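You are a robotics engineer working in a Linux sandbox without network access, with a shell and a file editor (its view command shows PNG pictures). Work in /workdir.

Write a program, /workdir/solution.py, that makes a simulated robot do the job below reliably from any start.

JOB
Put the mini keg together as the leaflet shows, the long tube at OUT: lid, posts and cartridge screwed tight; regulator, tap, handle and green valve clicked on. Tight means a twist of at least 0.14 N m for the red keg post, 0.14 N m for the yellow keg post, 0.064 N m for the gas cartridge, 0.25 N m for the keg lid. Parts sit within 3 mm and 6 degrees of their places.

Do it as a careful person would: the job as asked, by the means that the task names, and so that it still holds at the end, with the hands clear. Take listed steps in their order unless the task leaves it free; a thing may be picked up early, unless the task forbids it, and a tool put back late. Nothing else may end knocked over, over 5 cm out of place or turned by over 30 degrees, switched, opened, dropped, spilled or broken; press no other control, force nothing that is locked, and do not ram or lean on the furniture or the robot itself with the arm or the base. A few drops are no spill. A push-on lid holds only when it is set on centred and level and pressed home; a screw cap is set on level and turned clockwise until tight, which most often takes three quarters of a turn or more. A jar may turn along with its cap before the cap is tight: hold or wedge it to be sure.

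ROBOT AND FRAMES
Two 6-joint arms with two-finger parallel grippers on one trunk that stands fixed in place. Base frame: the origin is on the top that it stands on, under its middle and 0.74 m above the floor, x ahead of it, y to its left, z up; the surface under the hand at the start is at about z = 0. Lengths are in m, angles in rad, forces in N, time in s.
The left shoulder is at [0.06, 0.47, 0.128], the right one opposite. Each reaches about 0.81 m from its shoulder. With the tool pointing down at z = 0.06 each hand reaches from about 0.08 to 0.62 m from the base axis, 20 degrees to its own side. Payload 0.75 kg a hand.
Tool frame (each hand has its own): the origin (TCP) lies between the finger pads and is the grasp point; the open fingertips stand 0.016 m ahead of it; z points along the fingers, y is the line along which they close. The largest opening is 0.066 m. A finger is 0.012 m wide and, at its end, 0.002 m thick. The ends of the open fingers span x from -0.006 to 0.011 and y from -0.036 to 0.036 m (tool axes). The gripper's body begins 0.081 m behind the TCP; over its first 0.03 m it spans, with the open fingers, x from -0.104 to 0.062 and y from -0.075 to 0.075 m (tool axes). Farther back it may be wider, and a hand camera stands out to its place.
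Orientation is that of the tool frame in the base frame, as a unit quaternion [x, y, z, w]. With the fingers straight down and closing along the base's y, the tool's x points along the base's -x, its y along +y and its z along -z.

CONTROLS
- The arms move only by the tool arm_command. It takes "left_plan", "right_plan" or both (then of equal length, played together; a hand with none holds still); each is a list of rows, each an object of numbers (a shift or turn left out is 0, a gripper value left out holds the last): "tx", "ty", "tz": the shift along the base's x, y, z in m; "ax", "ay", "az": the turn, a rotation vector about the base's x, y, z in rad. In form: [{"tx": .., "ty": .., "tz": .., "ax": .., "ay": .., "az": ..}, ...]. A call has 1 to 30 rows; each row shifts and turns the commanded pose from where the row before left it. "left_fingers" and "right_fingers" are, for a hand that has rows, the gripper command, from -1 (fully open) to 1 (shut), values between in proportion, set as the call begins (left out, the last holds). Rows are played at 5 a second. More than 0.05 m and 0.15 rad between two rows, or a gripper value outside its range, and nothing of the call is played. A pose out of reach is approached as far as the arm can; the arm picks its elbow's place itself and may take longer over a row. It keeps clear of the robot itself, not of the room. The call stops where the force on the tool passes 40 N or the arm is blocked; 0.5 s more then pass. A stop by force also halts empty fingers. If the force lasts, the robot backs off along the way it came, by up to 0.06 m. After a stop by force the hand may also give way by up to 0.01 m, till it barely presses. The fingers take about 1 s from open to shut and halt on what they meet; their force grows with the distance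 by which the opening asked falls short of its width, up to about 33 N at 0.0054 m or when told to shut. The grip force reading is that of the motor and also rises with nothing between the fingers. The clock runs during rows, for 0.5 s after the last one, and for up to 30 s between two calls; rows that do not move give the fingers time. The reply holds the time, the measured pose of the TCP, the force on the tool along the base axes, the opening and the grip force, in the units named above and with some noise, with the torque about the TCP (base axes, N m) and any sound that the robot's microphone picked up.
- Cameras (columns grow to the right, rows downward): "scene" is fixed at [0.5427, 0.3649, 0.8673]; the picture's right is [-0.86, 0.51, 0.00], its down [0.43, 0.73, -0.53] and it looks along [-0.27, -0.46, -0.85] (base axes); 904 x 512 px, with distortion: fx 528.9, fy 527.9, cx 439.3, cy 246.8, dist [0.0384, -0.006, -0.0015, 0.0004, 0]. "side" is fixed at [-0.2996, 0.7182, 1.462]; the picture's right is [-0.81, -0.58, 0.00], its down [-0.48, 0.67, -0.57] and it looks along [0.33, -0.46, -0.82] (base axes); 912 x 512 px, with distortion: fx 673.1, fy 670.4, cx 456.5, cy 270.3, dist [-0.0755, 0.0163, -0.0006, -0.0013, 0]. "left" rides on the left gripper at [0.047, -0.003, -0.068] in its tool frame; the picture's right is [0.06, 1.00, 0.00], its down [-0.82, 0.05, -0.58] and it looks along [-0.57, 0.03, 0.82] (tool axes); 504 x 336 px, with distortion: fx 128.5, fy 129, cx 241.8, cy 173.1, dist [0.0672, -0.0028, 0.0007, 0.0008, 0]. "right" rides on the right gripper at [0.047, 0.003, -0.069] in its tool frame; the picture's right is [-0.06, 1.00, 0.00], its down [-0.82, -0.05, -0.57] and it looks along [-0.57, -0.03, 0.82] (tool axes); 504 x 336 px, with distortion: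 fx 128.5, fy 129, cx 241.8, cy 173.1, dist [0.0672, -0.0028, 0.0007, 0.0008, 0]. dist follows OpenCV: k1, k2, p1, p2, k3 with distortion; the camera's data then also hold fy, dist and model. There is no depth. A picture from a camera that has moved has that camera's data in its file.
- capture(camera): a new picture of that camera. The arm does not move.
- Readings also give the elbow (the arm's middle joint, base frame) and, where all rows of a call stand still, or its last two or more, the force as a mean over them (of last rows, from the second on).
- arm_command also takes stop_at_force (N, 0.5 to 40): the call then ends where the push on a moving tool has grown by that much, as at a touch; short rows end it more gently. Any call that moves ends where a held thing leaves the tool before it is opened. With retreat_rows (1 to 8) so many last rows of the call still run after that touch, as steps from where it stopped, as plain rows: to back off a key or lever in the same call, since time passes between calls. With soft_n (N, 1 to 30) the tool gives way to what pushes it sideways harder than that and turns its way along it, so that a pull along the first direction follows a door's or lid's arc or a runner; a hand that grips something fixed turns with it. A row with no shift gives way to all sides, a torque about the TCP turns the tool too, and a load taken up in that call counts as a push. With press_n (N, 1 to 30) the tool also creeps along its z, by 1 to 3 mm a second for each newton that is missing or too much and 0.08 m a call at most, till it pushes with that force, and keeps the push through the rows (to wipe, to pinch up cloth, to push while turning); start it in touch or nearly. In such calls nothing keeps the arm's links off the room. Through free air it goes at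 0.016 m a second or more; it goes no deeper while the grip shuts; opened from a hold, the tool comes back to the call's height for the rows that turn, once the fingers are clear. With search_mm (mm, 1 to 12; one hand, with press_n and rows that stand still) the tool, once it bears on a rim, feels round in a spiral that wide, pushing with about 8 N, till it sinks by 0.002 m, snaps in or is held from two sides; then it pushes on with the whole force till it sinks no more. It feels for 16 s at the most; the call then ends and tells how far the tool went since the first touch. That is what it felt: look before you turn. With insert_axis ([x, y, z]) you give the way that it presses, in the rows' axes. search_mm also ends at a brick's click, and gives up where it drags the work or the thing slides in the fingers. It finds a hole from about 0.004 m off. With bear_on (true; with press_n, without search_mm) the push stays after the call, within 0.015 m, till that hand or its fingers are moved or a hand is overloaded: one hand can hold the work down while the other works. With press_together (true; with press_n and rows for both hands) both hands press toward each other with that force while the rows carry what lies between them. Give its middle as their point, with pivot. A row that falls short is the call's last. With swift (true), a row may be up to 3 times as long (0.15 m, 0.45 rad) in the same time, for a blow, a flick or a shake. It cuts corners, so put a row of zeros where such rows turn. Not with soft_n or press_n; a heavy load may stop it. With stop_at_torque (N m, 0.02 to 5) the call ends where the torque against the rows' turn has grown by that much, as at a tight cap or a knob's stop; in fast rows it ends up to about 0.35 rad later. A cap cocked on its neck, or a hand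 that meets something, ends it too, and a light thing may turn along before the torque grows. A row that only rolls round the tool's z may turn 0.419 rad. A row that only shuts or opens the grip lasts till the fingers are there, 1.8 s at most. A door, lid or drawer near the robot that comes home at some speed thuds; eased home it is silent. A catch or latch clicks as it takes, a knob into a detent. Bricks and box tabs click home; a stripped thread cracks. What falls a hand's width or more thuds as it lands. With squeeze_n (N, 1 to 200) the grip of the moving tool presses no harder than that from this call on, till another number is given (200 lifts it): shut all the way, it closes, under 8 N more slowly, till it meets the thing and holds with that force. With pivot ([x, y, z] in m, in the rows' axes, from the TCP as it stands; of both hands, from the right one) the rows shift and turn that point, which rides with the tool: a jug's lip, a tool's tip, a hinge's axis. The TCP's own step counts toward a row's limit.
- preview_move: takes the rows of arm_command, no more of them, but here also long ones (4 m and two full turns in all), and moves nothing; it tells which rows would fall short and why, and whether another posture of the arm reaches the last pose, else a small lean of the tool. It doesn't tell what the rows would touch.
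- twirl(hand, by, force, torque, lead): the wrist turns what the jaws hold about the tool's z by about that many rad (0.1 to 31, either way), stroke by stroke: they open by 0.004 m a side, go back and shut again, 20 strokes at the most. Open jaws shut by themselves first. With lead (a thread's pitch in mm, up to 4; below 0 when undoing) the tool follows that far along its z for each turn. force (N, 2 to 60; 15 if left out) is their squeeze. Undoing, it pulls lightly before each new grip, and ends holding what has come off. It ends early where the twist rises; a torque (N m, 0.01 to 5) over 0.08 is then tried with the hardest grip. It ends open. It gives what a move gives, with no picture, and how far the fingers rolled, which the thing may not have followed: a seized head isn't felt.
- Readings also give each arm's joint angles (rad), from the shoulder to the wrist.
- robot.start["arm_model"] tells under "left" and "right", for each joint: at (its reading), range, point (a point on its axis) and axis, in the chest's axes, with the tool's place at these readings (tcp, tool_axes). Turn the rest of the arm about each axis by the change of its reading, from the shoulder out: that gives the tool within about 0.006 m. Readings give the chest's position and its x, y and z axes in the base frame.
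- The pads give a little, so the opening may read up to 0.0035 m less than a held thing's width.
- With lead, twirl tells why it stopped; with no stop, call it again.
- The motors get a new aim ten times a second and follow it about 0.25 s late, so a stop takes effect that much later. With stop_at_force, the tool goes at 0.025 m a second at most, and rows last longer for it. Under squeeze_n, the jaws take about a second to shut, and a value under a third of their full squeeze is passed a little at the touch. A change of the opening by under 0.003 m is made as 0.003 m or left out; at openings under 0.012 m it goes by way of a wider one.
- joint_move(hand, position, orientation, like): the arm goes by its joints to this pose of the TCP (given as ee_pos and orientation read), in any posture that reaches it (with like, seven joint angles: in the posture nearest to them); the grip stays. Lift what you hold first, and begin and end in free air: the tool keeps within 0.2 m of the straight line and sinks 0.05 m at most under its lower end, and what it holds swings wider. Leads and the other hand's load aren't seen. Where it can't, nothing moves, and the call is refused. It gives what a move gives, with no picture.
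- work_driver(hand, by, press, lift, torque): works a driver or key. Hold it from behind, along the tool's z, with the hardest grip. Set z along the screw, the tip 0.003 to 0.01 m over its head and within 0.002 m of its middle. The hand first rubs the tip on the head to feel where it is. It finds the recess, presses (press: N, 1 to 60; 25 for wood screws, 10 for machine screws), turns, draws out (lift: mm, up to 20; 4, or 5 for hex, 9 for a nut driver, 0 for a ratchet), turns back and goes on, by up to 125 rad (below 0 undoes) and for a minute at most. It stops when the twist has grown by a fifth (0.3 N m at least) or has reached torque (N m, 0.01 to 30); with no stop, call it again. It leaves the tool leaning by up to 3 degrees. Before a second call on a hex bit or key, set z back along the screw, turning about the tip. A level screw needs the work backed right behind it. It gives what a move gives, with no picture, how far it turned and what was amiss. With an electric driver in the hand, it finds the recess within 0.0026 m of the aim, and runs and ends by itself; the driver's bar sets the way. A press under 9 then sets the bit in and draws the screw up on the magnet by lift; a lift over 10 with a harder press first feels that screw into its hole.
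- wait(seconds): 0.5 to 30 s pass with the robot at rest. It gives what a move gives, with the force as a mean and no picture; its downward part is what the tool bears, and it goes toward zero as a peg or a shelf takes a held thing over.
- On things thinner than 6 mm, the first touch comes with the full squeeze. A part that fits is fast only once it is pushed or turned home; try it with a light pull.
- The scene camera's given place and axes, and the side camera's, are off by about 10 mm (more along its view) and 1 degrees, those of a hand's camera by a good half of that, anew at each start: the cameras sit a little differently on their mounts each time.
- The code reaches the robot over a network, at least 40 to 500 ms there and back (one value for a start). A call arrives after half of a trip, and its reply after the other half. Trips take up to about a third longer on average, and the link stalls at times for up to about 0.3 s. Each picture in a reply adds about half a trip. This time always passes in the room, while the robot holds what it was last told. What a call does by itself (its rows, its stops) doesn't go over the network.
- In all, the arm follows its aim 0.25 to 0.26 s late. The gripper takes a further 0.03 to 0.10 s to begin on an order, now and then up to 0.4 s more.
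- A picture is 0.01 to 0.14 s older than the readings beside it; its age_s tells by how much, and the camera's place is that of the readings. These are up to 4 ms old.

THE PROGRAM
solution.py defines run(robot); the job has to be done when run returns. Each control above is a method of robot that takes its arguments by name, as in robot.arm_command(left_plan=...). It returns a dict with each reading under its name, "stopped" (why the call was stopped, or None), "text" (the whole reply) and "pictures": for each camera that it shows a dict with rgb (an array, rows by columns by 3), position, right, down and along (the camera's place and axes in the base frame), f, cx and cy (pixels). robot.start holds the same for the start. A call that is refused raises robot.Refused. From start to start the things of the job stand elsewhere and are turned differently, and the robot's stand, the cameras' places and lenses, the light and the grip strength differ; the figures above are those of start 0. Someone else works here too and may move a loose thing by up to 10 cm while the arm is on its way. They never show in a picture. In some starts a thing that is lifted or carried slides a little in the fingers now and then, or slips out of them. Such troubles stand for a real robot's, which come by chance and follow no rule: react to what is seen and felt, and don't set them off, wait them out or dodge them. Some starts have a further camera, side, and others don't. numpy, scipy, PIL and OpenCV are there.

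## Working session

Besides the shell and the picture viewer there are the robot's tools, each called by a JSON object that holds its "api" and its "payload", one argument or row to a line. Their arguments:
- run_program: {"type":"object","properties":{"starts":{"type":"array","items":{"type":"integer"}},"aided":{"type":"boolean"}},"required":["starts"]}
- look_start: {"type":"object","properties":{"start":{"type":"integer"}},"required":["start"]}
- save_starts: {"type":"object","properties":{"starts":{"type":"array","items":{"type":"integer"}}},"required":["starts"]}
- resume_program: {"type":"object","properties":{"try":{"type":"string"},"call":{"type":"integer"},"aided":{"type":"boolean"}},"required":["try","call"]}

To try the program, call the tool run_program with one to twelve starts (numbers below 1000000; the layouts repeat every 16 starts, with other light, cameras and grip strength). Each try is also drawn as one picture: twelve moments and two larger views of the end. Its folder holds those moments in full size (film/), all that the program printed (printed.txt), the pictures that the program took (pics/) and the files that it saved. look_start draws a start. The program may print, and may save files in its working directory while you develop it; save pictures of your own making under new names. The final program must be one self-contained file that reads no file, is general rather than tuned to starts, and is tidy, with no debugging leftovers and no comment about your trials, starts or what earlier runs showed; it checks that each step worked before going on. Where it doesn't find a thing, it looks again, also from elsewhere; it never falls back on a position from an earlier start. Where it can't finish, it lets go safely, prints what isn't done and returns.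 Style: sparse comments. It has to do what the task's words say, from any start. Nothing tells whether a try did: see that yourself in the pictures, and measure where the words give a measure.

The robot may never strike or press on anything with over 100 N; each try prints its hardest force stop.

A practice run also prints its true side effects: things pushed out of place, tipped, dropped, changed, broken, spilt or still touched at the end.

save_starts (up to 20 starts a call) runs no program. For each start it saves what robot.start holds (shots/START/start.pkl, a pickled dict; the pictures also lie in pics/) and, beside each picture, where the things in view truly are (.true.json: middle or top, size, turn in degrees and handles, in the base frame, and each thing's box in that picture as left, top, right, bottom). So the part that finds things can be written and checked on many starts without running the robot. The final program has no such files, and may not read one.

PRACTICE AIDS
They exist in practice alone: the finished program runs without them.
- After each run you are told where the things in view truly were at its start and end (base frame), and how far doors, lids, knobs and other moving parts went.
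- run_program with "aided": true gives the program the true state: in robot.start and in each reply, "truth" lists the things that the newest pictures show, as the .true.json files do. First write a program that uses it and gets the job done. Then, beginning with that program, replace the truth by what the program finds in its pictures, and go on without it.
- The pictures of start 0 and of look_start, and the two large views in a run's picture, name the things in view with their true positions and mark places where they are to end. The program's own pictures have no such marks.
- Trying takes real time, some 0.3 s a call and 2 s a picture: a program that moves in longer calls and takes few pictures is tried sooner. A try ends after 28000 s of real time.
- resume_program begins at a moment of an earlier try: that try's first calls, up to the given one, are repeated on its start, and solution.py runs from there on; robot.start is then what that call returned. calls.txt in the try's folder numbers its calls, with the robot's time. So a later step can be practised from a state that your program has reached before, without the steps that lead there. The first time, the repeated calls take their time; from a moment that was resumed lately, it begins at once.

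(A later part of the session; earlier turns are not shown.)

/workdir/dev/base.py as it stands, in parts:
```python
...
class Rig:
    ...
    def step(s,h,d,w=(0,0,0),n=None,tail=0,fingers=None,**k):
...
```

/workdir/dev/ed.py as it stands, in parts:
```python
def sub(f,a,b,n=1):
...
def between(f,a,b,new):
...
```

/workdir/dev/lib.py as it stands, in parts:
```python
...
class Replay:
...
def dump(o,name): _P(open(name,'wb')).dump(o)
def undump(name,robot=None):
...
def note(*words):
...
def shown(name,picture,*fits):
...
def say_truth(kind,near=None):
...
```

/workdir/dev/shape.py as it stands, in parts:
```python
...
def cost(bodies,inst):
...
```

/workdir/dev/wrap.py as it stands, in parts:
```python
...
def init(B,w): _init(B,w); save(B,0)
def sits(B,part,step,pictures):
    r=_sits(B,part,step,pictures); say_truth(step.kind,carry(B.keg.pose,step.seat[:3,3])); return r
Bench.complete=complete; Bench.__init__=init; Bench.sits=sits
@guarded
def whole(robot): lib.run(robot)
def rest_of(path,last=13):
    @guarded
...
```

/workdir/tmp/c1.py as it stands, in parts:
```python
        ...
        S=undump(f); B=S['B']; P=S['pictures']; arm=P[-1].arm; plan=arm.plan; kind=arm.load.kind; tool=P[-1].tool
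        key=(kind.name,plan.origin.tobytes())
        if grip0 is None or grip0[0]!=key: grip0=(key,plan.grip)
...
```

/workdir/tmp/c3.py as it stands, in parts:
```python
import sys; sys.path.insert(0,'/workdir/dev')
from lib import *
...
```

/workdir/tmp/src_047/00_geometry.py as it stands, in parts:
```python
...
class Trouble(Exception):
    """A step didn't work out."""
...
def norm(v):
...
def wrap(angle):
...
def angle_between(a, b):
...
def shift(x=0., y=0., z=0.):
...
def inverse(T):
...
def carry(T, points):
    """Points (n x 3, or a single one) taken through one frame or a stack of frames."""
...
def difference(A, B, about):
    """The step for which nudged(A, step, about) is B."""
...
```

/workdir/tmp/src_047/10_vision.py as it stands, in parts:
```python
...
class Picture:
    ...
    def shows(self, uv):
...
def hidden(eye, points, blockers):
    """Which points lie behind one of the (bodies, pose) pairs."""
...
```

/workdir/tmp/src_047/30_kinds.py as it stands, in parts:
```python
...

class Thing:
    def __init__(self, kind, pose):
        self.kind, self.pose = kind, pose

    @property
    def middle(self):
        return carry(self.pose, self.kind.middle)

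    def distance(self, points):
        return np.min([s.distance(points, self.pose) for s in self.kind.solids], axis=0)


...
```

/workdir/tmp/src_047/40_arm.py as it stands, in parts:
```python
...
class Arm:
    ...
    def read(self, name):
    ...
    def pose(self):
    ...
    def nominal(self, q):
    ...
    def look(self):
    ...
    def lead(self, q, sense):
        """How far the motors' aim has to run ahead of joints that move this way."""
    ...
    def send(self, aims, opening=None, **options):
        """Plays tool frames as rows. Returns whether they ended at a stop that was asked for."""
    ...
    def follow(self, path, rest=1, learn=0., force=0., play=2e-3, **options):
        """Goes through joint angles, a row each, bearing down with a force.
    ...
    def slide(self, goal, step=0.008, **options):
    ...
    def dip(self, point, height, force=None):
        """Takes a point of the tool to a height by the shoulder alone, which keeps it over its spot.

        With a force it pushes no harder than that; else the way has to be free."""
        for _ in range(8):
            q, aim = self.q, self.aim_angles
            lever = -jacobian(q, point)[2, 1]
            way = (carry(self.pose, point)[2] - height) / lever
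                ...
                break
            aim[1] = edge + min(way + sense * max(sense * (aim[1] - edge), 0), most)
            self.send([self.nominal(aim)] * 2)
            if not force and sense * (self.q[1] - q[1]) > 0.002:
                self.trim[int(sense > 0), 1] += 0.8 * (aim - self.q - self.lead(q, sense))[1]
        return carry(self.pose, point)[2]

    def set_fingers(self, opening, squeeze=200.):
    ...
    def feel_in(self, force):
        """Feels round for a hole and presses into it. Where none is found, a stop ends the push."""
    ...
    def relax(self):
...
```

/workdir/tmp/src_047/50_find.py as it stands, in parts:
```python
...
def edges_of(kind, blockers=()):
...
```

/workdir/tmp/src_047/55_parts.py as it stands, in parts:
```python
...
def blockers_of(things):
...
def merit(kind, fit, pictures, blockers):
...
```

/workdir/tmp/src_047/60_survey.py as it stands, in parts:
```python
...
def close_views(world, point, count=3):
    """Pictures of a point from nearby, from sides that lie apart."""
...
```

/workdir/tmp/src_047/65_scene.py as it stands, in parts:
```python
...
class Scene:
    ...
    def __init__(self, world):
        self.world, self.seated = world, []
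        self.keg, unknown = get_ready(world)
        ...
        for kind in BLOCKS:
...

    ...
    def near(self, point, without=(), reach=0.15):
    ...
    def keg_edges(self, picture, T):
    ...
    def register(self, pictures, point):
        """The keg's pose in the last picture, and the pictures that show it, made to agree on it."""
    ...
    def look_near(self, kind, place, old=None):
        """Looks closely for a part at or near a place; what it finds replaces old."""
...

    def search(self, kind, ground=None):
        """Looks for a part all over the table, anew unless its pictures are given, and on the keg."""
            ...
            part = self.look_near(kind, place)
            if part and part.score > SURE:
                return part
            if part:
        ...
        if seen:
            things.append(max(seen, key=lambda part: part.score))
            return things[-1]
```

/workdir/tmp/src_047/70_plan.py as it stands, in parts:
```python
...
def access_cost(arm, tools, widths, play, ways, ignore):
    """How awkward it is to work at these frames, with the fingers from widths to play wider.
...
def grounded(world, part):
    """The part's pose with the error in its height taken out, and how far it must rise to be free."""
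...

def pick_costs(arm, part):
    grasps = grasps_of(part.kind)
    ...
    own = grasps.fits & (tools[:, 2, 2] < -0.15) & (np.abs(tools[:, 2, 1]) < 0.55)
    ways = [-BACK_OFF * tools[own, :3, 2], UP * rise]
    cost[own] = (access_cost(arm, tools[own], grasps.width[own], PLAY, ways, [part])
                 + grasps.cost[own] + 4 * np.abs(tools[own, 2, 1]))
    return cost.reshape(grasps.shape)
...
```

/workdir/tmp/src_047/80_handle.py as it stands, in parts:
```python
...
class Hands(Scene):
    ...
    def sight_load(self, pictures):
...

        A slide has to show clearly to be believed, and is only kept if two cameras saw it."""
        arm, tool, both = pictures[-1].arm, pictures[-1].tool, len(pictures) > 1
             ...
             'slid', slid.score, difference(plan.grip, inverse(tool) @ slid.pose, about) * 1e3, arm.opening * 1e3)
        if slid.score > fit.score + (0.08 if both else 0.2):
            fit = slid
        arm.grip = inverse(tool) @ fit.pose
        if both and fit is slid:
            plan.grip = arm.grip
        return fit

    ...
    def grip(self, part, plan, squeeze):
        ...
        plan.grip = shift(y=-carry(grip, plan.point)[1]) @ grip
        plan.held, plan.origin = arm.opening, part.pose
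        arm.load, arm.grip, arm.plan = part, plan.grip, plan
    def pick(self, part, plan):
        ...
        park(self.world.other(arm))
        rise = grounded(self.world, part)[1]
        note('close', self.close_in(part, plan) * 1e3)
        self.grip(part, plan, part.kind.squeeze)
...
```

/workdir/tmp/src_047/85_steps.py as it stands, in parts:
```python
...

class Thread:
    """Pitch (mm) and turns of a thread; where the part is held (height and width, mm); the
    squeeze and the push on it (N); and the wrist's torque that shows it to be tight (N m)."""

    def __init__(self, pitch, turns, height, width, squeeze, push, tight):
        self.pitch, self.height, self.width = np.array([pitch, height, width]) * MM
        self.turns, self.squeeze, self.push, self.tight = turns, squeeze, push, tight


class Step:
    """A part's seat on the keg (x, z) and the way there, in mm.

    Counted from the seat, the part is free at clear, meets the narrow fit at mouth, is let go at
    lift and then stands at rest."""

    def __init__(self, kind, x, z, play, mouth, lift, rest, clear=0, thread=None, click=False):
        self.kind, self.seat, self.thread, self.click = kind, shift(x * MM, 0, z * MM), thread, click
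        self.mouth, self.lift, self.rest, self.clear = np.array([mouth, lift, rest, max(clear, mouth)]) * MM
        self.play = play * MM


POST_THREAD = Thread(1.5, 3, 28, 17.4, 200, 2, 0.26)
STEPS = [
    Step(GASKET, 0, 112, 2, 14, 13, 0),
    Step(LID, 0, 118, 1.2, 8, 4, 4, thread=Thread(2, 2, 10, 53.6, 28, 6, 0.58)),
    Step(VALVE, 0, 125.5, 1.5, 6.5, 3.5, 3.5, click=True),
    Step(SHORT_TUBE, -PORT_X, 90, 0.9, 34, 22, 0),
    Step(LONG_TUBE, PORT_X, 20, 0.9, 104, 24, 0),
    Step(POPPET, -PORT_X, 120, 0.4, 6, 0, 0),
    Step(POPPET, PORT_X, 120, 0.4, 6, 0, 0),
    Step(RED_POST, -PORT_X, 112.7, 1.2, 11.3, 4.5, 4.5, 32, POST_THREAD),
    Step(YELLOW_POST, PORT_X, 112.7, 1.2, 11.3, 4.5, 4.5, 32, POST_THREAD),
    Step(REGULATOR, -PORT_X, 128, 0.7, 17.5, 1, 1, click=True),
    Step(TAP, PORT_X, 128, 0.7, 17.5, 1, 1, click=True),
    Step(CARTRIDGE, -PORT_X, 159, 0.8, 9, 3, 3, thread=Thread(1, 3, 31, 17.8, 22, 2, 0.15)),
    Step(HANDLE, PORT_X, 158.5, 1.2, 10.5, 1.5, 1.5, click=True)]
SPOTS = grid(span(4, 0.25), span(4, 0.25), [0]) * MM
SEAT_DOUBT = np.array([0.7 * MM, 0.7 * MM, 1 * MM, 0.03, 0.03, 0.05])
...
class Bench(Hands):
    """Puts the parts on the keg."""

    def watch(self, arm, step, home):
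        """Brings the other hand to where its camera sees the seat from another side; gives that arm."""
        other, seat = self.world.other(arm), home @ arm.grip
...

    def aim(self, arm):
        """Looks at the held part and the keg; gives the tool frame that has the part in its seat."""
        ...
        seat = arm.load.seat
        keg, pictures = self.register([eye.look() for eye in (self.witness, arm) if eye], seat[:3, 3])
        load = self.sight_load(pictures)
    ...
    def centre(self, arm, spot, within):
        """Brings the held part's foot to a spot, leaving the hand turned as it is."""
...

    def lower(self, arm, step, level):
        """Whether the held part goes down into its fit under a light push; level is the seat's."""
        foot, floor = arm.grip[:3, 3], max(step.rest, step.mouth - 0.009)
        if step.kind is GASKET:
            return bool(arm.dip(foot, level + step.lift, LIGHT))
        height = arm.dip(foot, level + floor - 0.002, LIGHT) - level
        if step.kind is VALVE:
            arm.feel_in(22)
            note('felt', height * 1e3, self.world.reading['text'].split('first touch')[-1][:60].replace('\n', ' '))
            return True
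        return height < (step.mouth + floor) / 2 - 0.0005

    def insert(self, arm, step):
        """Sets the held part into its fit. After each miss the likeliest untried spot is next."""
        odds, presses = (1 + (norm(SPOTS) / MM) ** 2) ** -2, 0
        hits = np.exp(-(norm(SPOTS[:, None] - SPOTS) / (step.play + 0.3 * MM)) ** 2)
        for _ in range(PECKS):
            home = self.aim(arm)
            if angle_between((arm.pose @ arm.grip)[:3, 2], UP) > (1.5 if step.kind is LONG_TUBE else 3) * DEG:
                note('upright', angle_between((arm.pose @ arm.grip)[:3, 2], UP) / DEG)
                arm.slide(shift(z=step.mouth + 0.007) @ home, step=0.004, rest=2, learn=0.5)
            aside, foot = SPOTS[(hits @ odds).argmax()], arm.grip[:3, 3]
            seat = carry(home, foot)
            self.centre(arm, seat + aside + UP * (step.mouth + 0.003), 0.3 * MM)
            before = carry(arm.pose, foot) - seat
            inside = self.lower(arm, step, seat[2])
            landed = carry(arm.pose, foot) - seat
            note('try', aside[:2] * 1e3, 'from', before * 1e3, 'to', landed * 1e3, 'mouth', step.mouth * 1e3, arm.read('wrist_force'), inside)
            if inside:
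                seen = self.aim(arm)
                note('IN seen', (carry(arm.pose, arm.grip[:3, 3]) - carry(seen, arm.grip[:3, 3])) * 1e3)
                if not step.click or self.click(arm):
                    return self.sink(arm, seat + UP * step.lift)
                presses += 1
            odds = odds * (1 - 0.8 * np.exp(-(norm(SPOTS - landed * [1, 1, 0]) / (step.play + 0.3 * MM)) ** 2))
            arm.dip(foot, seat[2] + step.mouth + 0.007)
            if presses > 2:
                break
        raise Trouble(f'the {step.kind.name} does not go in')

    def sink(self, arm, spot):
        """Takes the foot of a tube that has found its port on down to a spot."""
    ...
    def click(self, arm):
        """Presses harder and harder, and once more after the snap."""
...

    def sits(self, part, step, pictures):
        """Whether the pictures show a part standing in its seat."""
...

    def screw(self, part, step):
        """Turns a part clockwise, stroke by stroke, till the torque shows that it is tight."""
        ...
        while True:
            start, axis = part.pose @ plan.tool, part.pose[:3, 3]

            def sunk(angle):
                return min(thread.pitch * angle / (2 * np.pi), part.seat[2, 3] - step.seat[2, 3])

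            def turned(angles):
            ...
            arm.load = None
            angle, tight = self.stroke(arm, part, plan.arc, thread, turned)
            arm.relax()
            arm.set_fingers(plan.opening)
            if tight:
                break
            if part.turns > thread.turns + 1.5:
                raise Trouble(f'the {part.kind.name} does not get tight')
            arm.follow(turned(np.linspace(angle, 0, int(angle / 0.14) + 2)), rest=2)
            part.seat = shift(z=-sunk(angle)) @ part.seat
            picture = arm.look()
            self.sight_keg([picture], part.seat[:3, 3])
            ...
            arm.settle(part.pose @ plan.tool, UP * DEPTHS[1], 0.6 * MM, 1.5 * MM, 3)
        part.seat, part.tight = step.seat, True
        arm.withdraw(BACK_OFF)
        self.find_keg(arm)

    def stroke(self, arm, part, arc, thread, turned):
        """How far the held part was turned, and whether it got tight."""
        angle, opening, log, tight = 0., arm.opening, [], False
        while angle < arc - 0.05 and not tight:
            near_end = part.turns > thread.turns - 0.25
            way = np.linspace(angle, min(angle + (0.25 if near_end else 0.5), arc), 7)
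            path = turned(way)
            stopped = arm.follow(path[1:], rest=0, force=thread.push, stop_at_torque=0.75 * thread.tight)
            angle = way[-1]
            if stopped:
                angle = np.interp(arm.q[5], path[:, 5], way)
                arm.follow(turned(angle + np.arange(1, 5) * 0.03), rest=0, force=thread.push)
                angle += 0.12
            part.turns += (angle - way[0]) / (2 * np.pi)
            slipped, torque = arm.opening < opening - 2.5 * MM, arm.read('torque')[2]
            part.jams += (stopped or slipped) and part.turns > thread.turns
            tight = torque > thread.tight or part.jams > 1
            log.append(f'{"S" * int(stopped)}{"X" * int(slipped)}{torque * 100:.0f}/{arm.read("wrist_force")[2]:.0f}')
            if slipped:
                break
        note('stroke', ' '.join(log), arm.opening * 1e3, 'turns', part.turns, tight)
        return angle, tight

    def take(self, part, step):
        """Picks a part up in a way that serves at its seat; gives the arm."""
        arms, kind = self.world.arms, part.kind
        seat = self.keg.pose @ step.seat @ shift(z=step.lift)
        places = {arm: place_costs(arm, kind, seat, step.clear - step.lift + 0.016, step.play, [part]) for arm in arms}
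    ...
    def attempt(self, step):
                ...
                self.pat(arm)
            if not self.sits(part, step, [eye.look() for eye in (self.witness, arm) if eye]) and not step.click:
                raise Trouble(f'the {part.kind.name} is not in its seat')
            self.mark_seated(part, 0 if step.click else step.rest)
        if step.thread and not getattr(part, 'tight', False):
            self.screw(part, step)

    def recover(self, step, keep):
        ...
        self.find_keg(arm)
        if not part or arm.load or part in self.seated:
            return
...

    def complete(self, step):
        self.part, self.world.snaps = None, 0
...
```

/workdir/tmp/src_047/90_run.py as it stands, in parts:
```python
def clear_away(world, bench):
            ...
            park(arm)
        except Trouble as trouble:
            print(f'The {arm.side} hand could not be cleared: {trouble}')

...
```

```bash
cd /workdir && cat dev/ed.py && grep -n "class Trouble" -A3 src/*.py && cat > tmp/e1.py <<'E'
import sys; sys.path.insert(0,'/workdir/dev')
from ed import *
S='85_steps'
between(S,'class Thread:','class Step:','''class Thread:
    """Pitch (mm) and turns of a thread; where the part is held (height and width, mm); the
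    squeeze and the push on it (N); and the twist at which it counts as tight (N m)."""

    def __init__(self, pitch, turns, height, width, squeeze, push, twist):
        self.pitch, self.height, self.width = np.array([pitch, height, width]) * MM
        self.turns, self.squeeze, self.push, self.twist = turns, squeeze, push, twist


''')
between(S,'class Step:','SPOTS =','''class Step:
    """A part's seat on the keg (x, z) and the way there, in mm.

    Counted from the seat, the part is free at clear, meets the narrow fit at mouth, has surely
    entered it at inside, is let go at lift and then stands at rest."""

    def __init__(self, kind, x, z, play, heights, thread=None, click=False):
        self.kind, self.seat, self.thread, self.click = kind, shift(x * MM, 0, z * MM), thread, click
        self.clear, self.mouth, self.inside, self.lift, self.rest = np.array(heights) * MM
        self.play = play * MM


POST_THREAD = Thread(1.5, 3, 28, 17.4, 200, 2, 0.14)
STEPS = [
    Step(GASKET, 0, 112, 2, (14, 14, 18, 13, 0)),
    Step(LID, 0, 118, 1.2, (8, 8, 6.7, 4, 4), Thread(2, 2, 10, 53.6, 28, 6, 0.25)),
    Step(VALVE, 0, 125.5, 1.5, (6.5, 6.5, 9, 3.5, 3.5), click=True),
    Step(SHORT_TUBE, -PORT_X, 90, 0.9, (34, 34, 29, 22, 0)),
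    Step(LONG_TUBE, PORT_X, 20, 0.9, (104, 104, 99, 24, 0)),
    Step(POPPET, -PORT_X, 120, 0.6, (7, 7, 5, 0, 0)),
    Step(POPPET, PORT_X, 120, 0.6, (7, 7, 5, 0, 0)),
    Step(RED_POST, -PORT_X, 112.7, 1.2, (32, 11.3, 8.3, 4.5, 4.5), POST_THREAD),
    Step(YELLOW_POST, PORT_X, 112.7, 1.2, (32, 11.3, 8.3, 4.5, 4.5), POST_THREAD),
    Step(REGULATOR, -PORT_X, 128, 0.7, (17.5, 17.5, 12, 1, 1), click=True),
    Step(TAP, PORT_X, 128, 0.7, (17.5, 17.5, 12, 1, 1), click=True),
    Step(CARTRIDGE, -PORT_X, 159, 0.8, (9, 9, 5.5, 3, 3), Thread(1, 3, 31, 17.8, 22, 2, 0.064)),
    Step(HANDLE, PORT_X, 158.5, 1.2, (10.5, 10.5, 6, 1.5, 1.5), click=True)]
''')
between(S,'    def lower(self','    def sink(self','''    def lower(self, arm, step, level):
        """Lets the held part down under a light push; level is the height of its seat."""
        depth = step.lift if step.kind is GASKET else max(step.rest, step.mouth - 0.009) - 0.002
        arm.dip(arm.grip[:3, 3], level + depth, LIGHT)
        if step.kind is VALVE:
            arm.feel_in(22)

    def insert(self, arm, step):
        """Sets the held part into its fit. After each miss the likeliest untried spot is next."""
        odds, presses = (1 + (norm(SPOTS) / MM) ** 2) ** -2, 0
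        hits = np.exp(-(norm(SPOTS[:, None] - SPOTS) / (step.play + 0.3 * MM)) ** 2)
        for _ in range(PECKS):
            home = self.aim(arm)
            if angle_between((arm.pose @ arm.grip)[:3, 2], UP) > (1.5 if step.kind is LONG_TUBE else 3) * DEG:
                note('upright', angle_between((arm.pose @ arm.grip)[:3, 2], UP) / DEG)
                arm.slide(shift(z=step.mouth + 0.007) @ home, step=0.004, rest=2, learn=0.5)
            aside, foot = SPOTS[(hits @ odds).argmax()], arm.grip[:3, 3]
            seat = carry(home, foot)
            self.centre(arm, seat + aside + UP * (step.mouth + 0.003), 0.3 * MM)
            before = carry(arm.pose, foot) - seat
            self.lower(arm, step, seat[2])
            landed = carry(arm.pose, foot) - seat
            note('try', aside[:2] * 1e3, 'from', before * 1e3, 'to', landed * 1e3, 'mouth', step.mouth * 1e3, arm.read('wrist_force'), landed[2] < step.inside)
            if landed[2] < step.inside and (self.click(arm) if step.click else self.entered(arm, step)):
                return self.sink(arm, seat + UP * step.lift)
            presses += step.click and landed[2] < step.inside
            odds = odds * (1 - 0.8 * np.exp(-(norm(SPOTS - landed * [1, 1, 0]) / (step.play + 0.3 * MM)) ** 2))
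            arm.dip(foot, seat[2] + step.mouth + 0.007)
            if presses > 2:
                break
        raise Trouble(f'the {step.kind.name} does not go in')

    def entered(self, arm, step):
        """Whether a second look also shows the held part's foot down in the fit."""
        home = self.aim(arm)
        off = carry(arm.pose, arm.grip[:3, 3]) - carry(home, arm.grip[:3, 3])
        note('IN seen', off * 1e3)
        return off[2] < step.inside + 1.2 * MM and norm(off[:2]) < 0.007

''')
between(S,'    def sits(self','    def screw(self','''    def sits(self, part, step, pictures, felt=False):
        """Whether the pictures show a part standing in its seat, and not what it would hide there.

        felt: it was felt to go in, which for a tube is better proof than the little that shows."""
        kind = part.kind
        keg, pictures = self.register(pictures, part.seat[:3, 3])
        T = keg @ part.seat @ shift(z=step.rest)

        def covered(picture, keg):
            P, t = self.keg_edges(picture, keg)
            behind = hidden(picture.eye, P, [(kind.bodies, T)])
            return P[behind], t[behind]

        blockers = blockers_of(self.near(T[:3, 3], [part], 0.05))
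        fit = Fit(pictures, edges_of(kind, blockers), T, kind.middle, SEAT_DOUBT, (2, 1.5), slack=VIEW_SLACK)
        bare = Fit(pictures, covered, keg, part.seat[:3, 3], SEAT_DOUBT / 3, (1.5,))
        score = merit(kind, fit, pictures, blockers) - 0.55 * bare.score
        note('sits', kind.name, score, bare.score, len(pictures), difference(T, fit.pose, fit.about) * 1e3)
        for picture in pictures[-2:]: shown('sits' + picture.arm.side[0], picture, (kind, fit.pose))
        if kind in (SHORT_TUBE, LONG_TUBE):
            return score > (0.03 if felt else 0.12)
        return score > (0.13 if kind is POPPET else 0.26)

    def mark_seated(self, part, step):
        if step.thread:
            part.seat = part.seat @ shift(z=step.rest)
        part.turns, part.torques, part.firm, part.tight = 0., [0.04], 0, not step.thread
        part.pose = self.keg.pose @ part.seat
        self.seated.append(part)

''')
sub(S,'''            angle, tight = self.stroke(arm, part, plan.arc, thread, turned)
            arm.relax()
            arm.set_fingers(plan.opening)
            if tight:
                break
''','''            angle = self.stroke(arm, part, plan.arc, thread, turned)
            part.seat = step.seat if part.tight else shift(z=-sunk(angle)) @ part.seat
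            arm.relax()
            arm.set_fingers(plan.opening)
            if part.tight:
                break
''')
sub(S,'''            def sunk(angle):
                return min(thread.pitch * angle / (2 * np.pi), part.seat[2, 3] - step.seat[2, 3])
''','''            way_left = part.seat[2, 3] - step.seat[2, 3]

            def sunk(angle):
                return min(thread.pitch * angle / (2 * np.pi), way_left)
''')
sub(S,'''            start, axis = part.pose @ plan.tool, part.pose[:3, 3]

''','''            start, axis = part.pose @ plan.tool, part.pose[:3, 3]
''')
sub(S,'''            part.seat = shift(z=-sunk(angle)) @ part.seat
            picture''','''            picture''')
sub(S,'''        part.seat, part.tight = step.seat, True
''','')
between(S,'    def stroke(self','    def take(self','''    def stroke(self, arm, part, arc, thread, turned):
        """Turns the held part through an arc, or till the twist stays well above that of tight."""
        angle, opening, log = 0., arm.opening, []
        while angle < arc - 0.05 and not part.tight:
            near_end = part.turns > thread.turns - 0.25
            way = np.linspace(angle, min(angle + (0.14 if part.firm else 0.25 if near_end else 0.5), arc), 7)
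            path = turned(way)
            stopped = arm.follow(path[1:], rest=0, force=thread.push, stop_at_torque=1.6 * thread.twist)
            angle = way[-1]
            if stopped:
                angle = np.interp(arm.q[5], path[:, 5], way)
                arm.follow(turned(angle + np.arange(1, 5) * 0.03), rest=0, force=thread.push)
                angle += 0.12
            part.turns += (angle - way[0]) / (2 * np.pi)
            part.torques.append(arm.read('torque')[2])
            twist = (part.torques[-1] - np.median(part.torques)) / thread.twist
            slipped = arm.opening < opening - 2.5 * MM
            firm = twist > (1.35 if near_end else 2.4) or (stopped or slipped) and part.turns > thread.turns
            part.firm = part.firm + 1 if firm else 0
            part.tight = part.firm > 1 or near_end and twist > 2.4
            log.append(f'{"S" * int(stopped)}{"X" * int(slipped)}{part.torques[-1] * 100:.0f}/{arm.read("wrist_force")[2]:.0f}')
            if slipped:
                break
        note('stroke', ' '.join(log), arm.opening * 1e3, 'turns', part.turns, part.tight)
        return angle

''')
sub(S,'''            if not self.sits(part, step, [eye.look() for eye in (self.witness, arm) if eye]) and not step.click:
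                raise Trouble(f'the {part.kind.name} is not in its seat')
            self.mark_seated(part, 0 if step.click else step.rest)
        if step.thread and not getattr(part, 'tight', False):
''','''            if not step.click and not self.sits(part, step, self.both_looks(arm), felt=True):
                raise Trouble(f'the {part.kind.name} is not in its seat')
            self.mark_seated(part, step)
        if not part.tight:
''')
sub(S,'''    def aim(self, arm):''','''    def both_looks(self, arm):
        return [eye.look() for eye in (self.witness, arm) if eye]

    def aim(self, arm):''')
sub(S,"self.register([eye.look() for eye in (self.witness, arm) if eye], seat[:3, 3])","self.register(self.both_looks(arm), seat[:3, 3])")
sub(S,'''    """Puts the parts on the keg."""
''','''    """Puts the parts on the keg."""

    part = witness = None
''')
between(S,'        if not part or arm.load or part in self.seated:','    def complete(','''        if part in self.seated and not part.tight and part.turns < 0.5:
            self.seated.remove(part)
            part.seat = step.seat
        if not part or arm.load or part in self.seated:
            return
        if step.click and self.world.snaps:
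            return self.mark_seated(part, step)
        seat = self.keg.pose @ part.seat
        if norm((part.middle - seat[:3, 3])[:2]) < 0.04 and self.sits(
                part, step, close_views(self.world, carry(seat, UP * part.kind.height))):
            part.pose = self.keg.pose @ part.seat @ shift(z=step.rest)
            if not step.click:
                self.mark_seated(part, step)
        else:
            self.find_again(part)
            self.part = None

''')
sub(S,'except Trouble as trouble:\n                note','except MISHAPS as trouble:\n                note')
sub('90_run','except Trouble as trouble:\n            print','except MISHAPS as trouble:\n            print')
sub('90_run','except Trouble as trouble:\n        print','except MISHAPS as trouble:\n        print')

H='80_handle'
sub(H,"A slide has to show clearly to be believed, and is only kept if two cameras saw it.","The farther a slide, the more clearly it has to show to be believed.")
sub(H,'''        if slid.score > fit.score + (0.08 if both else 0.2):
            fit = slid
        arm.grip = inverse(tool) @ fit.pose
        if both and fit is slid:
            plan.grip = arm.grip
''','''        way = norm(carry(slid.pose, kind.skin) - carry(fit.pose, kind.skin)).mean() / MM
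        if slid.score > max(fit.score, 0.1) * (1 + (0.12 if both else 0.2) * (1 + way)):
            fit = slid
            note('SLID', way)
        arm.grip = inverse(tool) @ fit.pose
''')
sub(H,'''        rise = grounded(self.world, part)[1]
''','''        pose, rise = grounded(self.world, part)
        plan.opening = min(plan.width + play_at(arm, part, pose[None] @ plan.tool, np.array([plan.width]), rise)[1], WIDE)
''')
P='70_plan'
sub(P,'''def pick_costs(arm, part):''','''def play_at(arm, part, tools, widths, rise):
    """The costs of taking a part at these frames, and the fingers' play: less if it lies hemmed in."""
    ways = [-BACK_OFF * tools[:, :3, 2], UP * rise]
    wide = access_cost(arm, tools, widths, PLAY, ways, [part])
    if wide.min(initial=np.inf) > 3:
        narrow = access_cost(arm, tools, widths, RELEASE, ways, [part]) + 1.5
        if narrow.min(initial=np.inf) < wide.min(initial=np.inf):
            return narrow, RELEASE
    return wide, PLAY


def pick_costs(arm, part):''')
sub(P,'''    ways = [-BACK_OFF * tools[own, :3, 2], UP * rise]
    cost[own] = (access_cost(arm, tools[own], grasps.width[own], PLAY, ways, [part])
''','''    cost[own] = (play_at(arm, part, tools[own], grasps.width[own], rise)[0]
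''')
sub('40_arm','''            aim[1] = edge + min(way + sense * max(sense * (aim[1] - edge), 0), most)
            self.send([self.nominal(aim)] * 2)
''','''            share = min(way + sense * max(sense * (aim[1] - edge), 0), most)
            self.send(self.nominal(aim + np.eye(6)[1] * (edge + share * np.c_[[0.5, 1, 1]] - aim[1])))
''')
sub('40_arm','''self.trim[int(sense > 0), 1] += 0.8 * (aim - self.q - self.lead(q, sense))[1]''','''self.trim[int(sense > 0), 1] += 0.8 * (self.aim_angles - self.q - self.lead(q, sense))[1]''')
C='65_scene'
sub(C,"self.world, self.seated = world, []","self.world, self.seated, self.doubted = world, [], []")
sub(C,'''    def search(self''','''    def find_again(self, part):
        """Looks for a part where it was last. A poor find, or a spot that keeps failing, is dropped."""
        found = self.look_near(part.kind, part.middle, part)
        if found:
            self.doubted += [found.middle] * (norm(found.middle - part.middle) < 0.004)
            if self.trust(found) < SURE:
                self.world.things.remove(found)

    def trust(self, part):
        return part.score - 0.06 * sum(norm(place - part.middle) < 0.008 for place in self.doubted)

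    def search(self''')
sub(C,"            if part and part.score > SURE:\n                return part","            if part and self.trust(part) > SURE:\n                return part")
sub(C,"things.append(max(seen, key=lambda part: part.score))","things.append(max(seen, key=self.trust))")
E
cp -r src tmp/src_tmp; python tmp/e1.py
```

```text
def sub(f,a,b,n=1):
    f='/workdir/src/'+f; s=open(f).read(); assert s.count(a)>=1,(f,a); open(f,'w').write(s.replace(a,b,n))
def between(f,a,b,new):
    f='/workdir/src/'+f; s=open(f).read(); i=s.index(a); j=s.index(b,i) if b else len(s); open(f,'w').write(s[:i]+new+s[j:])
src/00_geometry.py:15:class Trouble(Exception):
src/00_geometry.py-16-    """A step didn't work out."""
src/00_geometry.py-17-
src/00_geometry.py-18-Traceback (most recent call last):
  File "/workdir/tmp/e1.py", line 4, in <module>
    between(S,'class Thread:','class Step:','''class Thread:
    ~~~~~~~^^^^^^^^^^^^^^^^^^^^^^^^^^^^^^^^^^^^^^^^^^^^^^^^^
        """Pitch (mm) and turns of a thread; where the part is held (height and width, mm); the
        ^^^^^^^^^^^^^^^^^^^^^^^^^^^^^^^^^^^^^^^^^^^^^^^^^^^^^^^^^^^^^^^^^^^^^^^^^^^^^^^^^^^^^^^
    ...<6 lines>...
    
    
    ''')
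    ^^^^
  File "/workdir/dev/ed.py", line 4, in between
    f='/workdir/src/'+f; s=open(f).read(); i=s.index(a); j=s.index(b,i) if b else len(s); open(f,'w').write(s[:i]+new+s[j:])
                           ~~~~^^^
FileNotFoundError: [Errno 2] No such file or directory: '/workdir/src/85_steps'
```

```bash
cd /workdir && sed -i "s#f='/workdir/src/'+f;#f='/workdir/src/'+f.replace('.py','')+'.py';#" dev/ed.py && python tmp/e1.py && sed -n '/^class Thing/,/^$/p' src/30_kinds.py && cat > tmp/e2.py <<'E'
import sys; sys.path.insert(0,'/workdir/dev')
from ed import *
sub('00_geometry','''    """A step didn't work out."""

''','''    """A step didn't work out."""


MISHAPS = Trouble, ValueError, IndexError

''')
sub('65_scene',"[found.middle] * (norm(found.middle - part.middle) < 0.004)","[found.middle] * int(part.taken_from is None and norm(found.middle - part.middle) < 0.004)")
sub('80_handle',"plan.held, plan.origin = arm.opening, part.pose","plan.held, part.taken_from = arm.opening, part.pose")
sub('80_handle',"plan.origin","part.taken_from",5)
sub('30_kinds',"class Thing:\n","class Thing:\n    taken_from = None\n\n")
E
python tmp/e2.py; sed -n '/^class Thing/,/^def /p' src/30_kinds.py; grep -n "origin\b" src/8*.py; sed -n 10,25p src/00_geometry.py
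```

```text
class Thing:
    def __init__(self, kind, pose):
        self.kind, self.pose = kind, pose

class Thing:
    taken_from = None

    def __init__(self, kind, pose):
        self.kind, self.pose = kind, pose

    @property
    def middle(self):
        return carry(self.pose, self.kind.middle)

    def distance(self, points):
        return np.min([s.distance(points, self.pose) for s in self.kind.solids], axis=0)


def obstacle(name, *solids):
DEG = np.pi / 180
UP = np.array([0., 0., 1.])
X, Y, Z = range(3)


class Trouble(Exception):
    """A step didn't work out."""


MISHAPS = Trouble, ValueError, IndexError


# ---------------------------------------------------------------- geometry

def norm(v):
    return np.linalg.norm(v, axis=-1)
```

```bash
cd /workdir && python - <<'E'
s=open('dev/wrap.py').read()
s=s.replace('''def sits(B,part,step,pictures):
    r=_sits(B,part,step,pictures); say_truth(step.kind,carry(B.keg.pose,step.seat[:3,3])); return r
''','''_load=Bench.sight_load; _mark=Bench.mark_seated; EXTRA=[0]
def case(name,**k):
    os.makedirs('cases',exist_ok=True); dump(dict(truth=getattr(ROBOT[0],'truth',[]),**k),f'cases/{ROBOT[0].n:04}_{name}.pkl')
def sits(B,part,step,pictures,felt=False):
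    case('sits',B=B,part=part,k=STEPS.index(step),pictures=pictures)
    r=_sits(B,part,step,pictures,felt); say_truth(step.kind,carry(B.keg.pose,step.seat[:3,3])); return r
def load(B,pictures):
    case('load',B=B,pictures=pictures); return _load(B,pictures)
def mark(B,part,step):
    if EXTRA[0] and step.kind in (SHORT_TUBE,LONG_TUBE,POPPET):
        note('EXTRA'); B.sits(part,step,close_views(B.world,carry(B.keg.pose@part.seat,UP*part.kind.height)))
    _mark(B,part,step)
Bench.sight_load=load; Bench.mark_seated=mark
''')
s=s.replace("def whole(robot): lib.run(robot)","def whole(robot):\n    os.system('cp -r /workdir/src src'); lib.run(robot)")
open('dev/wrap.py','w').write(s)
E
cat > dev/smoke.py <<'E'
"""replays each step of a run with the present source until the calls part ways"""
import sys; sys.path.insert(0,'/workdir/dev')
import lib,traceback
from lib import *
run=glob.glob('/workdir/runs/'+sys.argv[1]+'*')[0]; out='/workdir/tmp/smoke'; os.system(f'rm -rf {out}; mkdir -p {out}'); os.chdir(out)
lib.shown=lambda *a:None; lib.MISHAPS=Trouble
R=ROBOT[0]=Replay(run)
for k in map(int,sys.argv[2:]) if sys.argv[2:] else range(13):
    S=undump(f'{run}/state{k}.pkl',R); R.n=S['n']; S['w'].robot=R; B=S['B']; B.doubted=[]
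    for p in B.seated: p.tight=True
    try: B.complete(STEPS[k]); print(k,'ok',R.n)
    except AssertionError as e: print(k,'parted',S['n'],e)
    except Exception: print(k,traceback.format_exc()[-500:])
E
python dev/smoke.py 047_start60; grep -E "sits|SLID|stroke .*True|TROUBLE" tmp/smoke/log.txt | cut -c1-150
```

```text
0 ok 219
1 parted 219 (251, 'arm_command', 'capture')
2 parted 356 (404, 'capture', 'arm_command')
3 ok 453
4 ok 499
5 parted 499 (530, 'capture', 'arm_command')
6 parted 536 (570, 'capture', 'arm_command')
7 parted 627 (754, 'capture', 'arm_command')
8 parted 754 (905, 'capture', 'arm_command')
9 parted 905 (968, 'capture', 'arm_command')
10 parted 980 (1028, 'capture', 'arm_command')
11 ok 1157
12 parted 1157 (1195, 'capture', 'arm_command')
 219 sits gasket 0.70 0.04 2 [0.3 -0.5 0.1 2.4 -6.8 0.0]
 453 sits short tube 0.23 0.17 2 [-0.1 -0.2 -0.0 2.7 -5.0 0.1]
 499 sits long tube 0.23 0.26 2 [0.0 -0.1 -0.0 14.0 0.6 -0.3]
 668 sits red post 0.59 0.06 1 [-0.3 -0.1 0.6 19.0 -2.6 0.2]
 817 sits yellow post 0.66 0.08 2 [0.3 0.0 1.0 -12.9 -7.6 -0.4]
 995 SLID 2.90
1000 SLID 6.57
1003 SLID 5.33
1016 SLID 4.16
1074 sits cartridge 0.77 0.00 1 [0.2 -0.0 0.1 -3.7 4.8 0.0]
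1152 stroke -1/4 4/2 1/10 4/6 2/2 0/4 5/7 7/7 13/10 16/6 16.80 turns 3.04 True
```

```bash
cd /workdir && cat > solution.py <<'E'
import sys; sys.path.insert(0,'/workdir/dev')
from wrap import whole as run, EXTRA
EXTRA[0]=1
E
cat > dev/brief.py <<'E'
"""brief.py RUN: one line per step (cost, pecks, sits), plus troubles"""
import re,sys,glob
for f in sorted(glob.glob('/workdir/runs/'+sys.argv[1]+'*/log.txt')):
    out=[]; cur=''; extra=False
    for l in open(f):
        w=l.split()
        if len(w)<2: continue
        if '====' in l:
            m=re.search(r'==== (.*) (left|right) cost (\S+) lean (\S+)',l); cur+=f' {m[1].split()[-1][:4] if m[1].split()[-1] not in ("tube","post") else m[1][:3]} {m[2][0]}{float(m[3]):.1f}'
        elif w[1]=='relay': cur+=' >'
        elif w[1]=='try': cur+=' '+('+' if w[-1]=='True' else '-')+re.search(r'to \[\S+ \S+ (\S+)\]',l)[1]
        elif w[1]=='SLID': cur+=f' S{float(w[2]):.0f}'
        elif w[1]=='EXTRA': extra=True
        elif w[1]=='sits': cur+=(' x' if extra else ' s')+re.search(r' (-?\d\.\d\d) ',l)[1]; extra=False
        elif w[1]=='stroke' and w[-1]=='True': cur+=' T'+','.join(x.split('/')[0] for x in w[2:-4][-3:])+'@'+w[-2]
        elif w[1]=='TROUBLE': cur+=f' !!{w[0]}:'+' '.join(w[2:])[:60]+'!!'
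        elif w[1]=='SEARCH': cur+=f' SEARCH({w[-1]})'
        elif w[1]=='SAVED': out.append(cur+f' #{w[0]}'); cur=''
        elif 'Error' in l or l.strip().startswith('File'): cur+=' '+l.strip()[:150]
    print(f[14:-8],'|'.join(out+[cur]))
E
```

```text
(no output)
```

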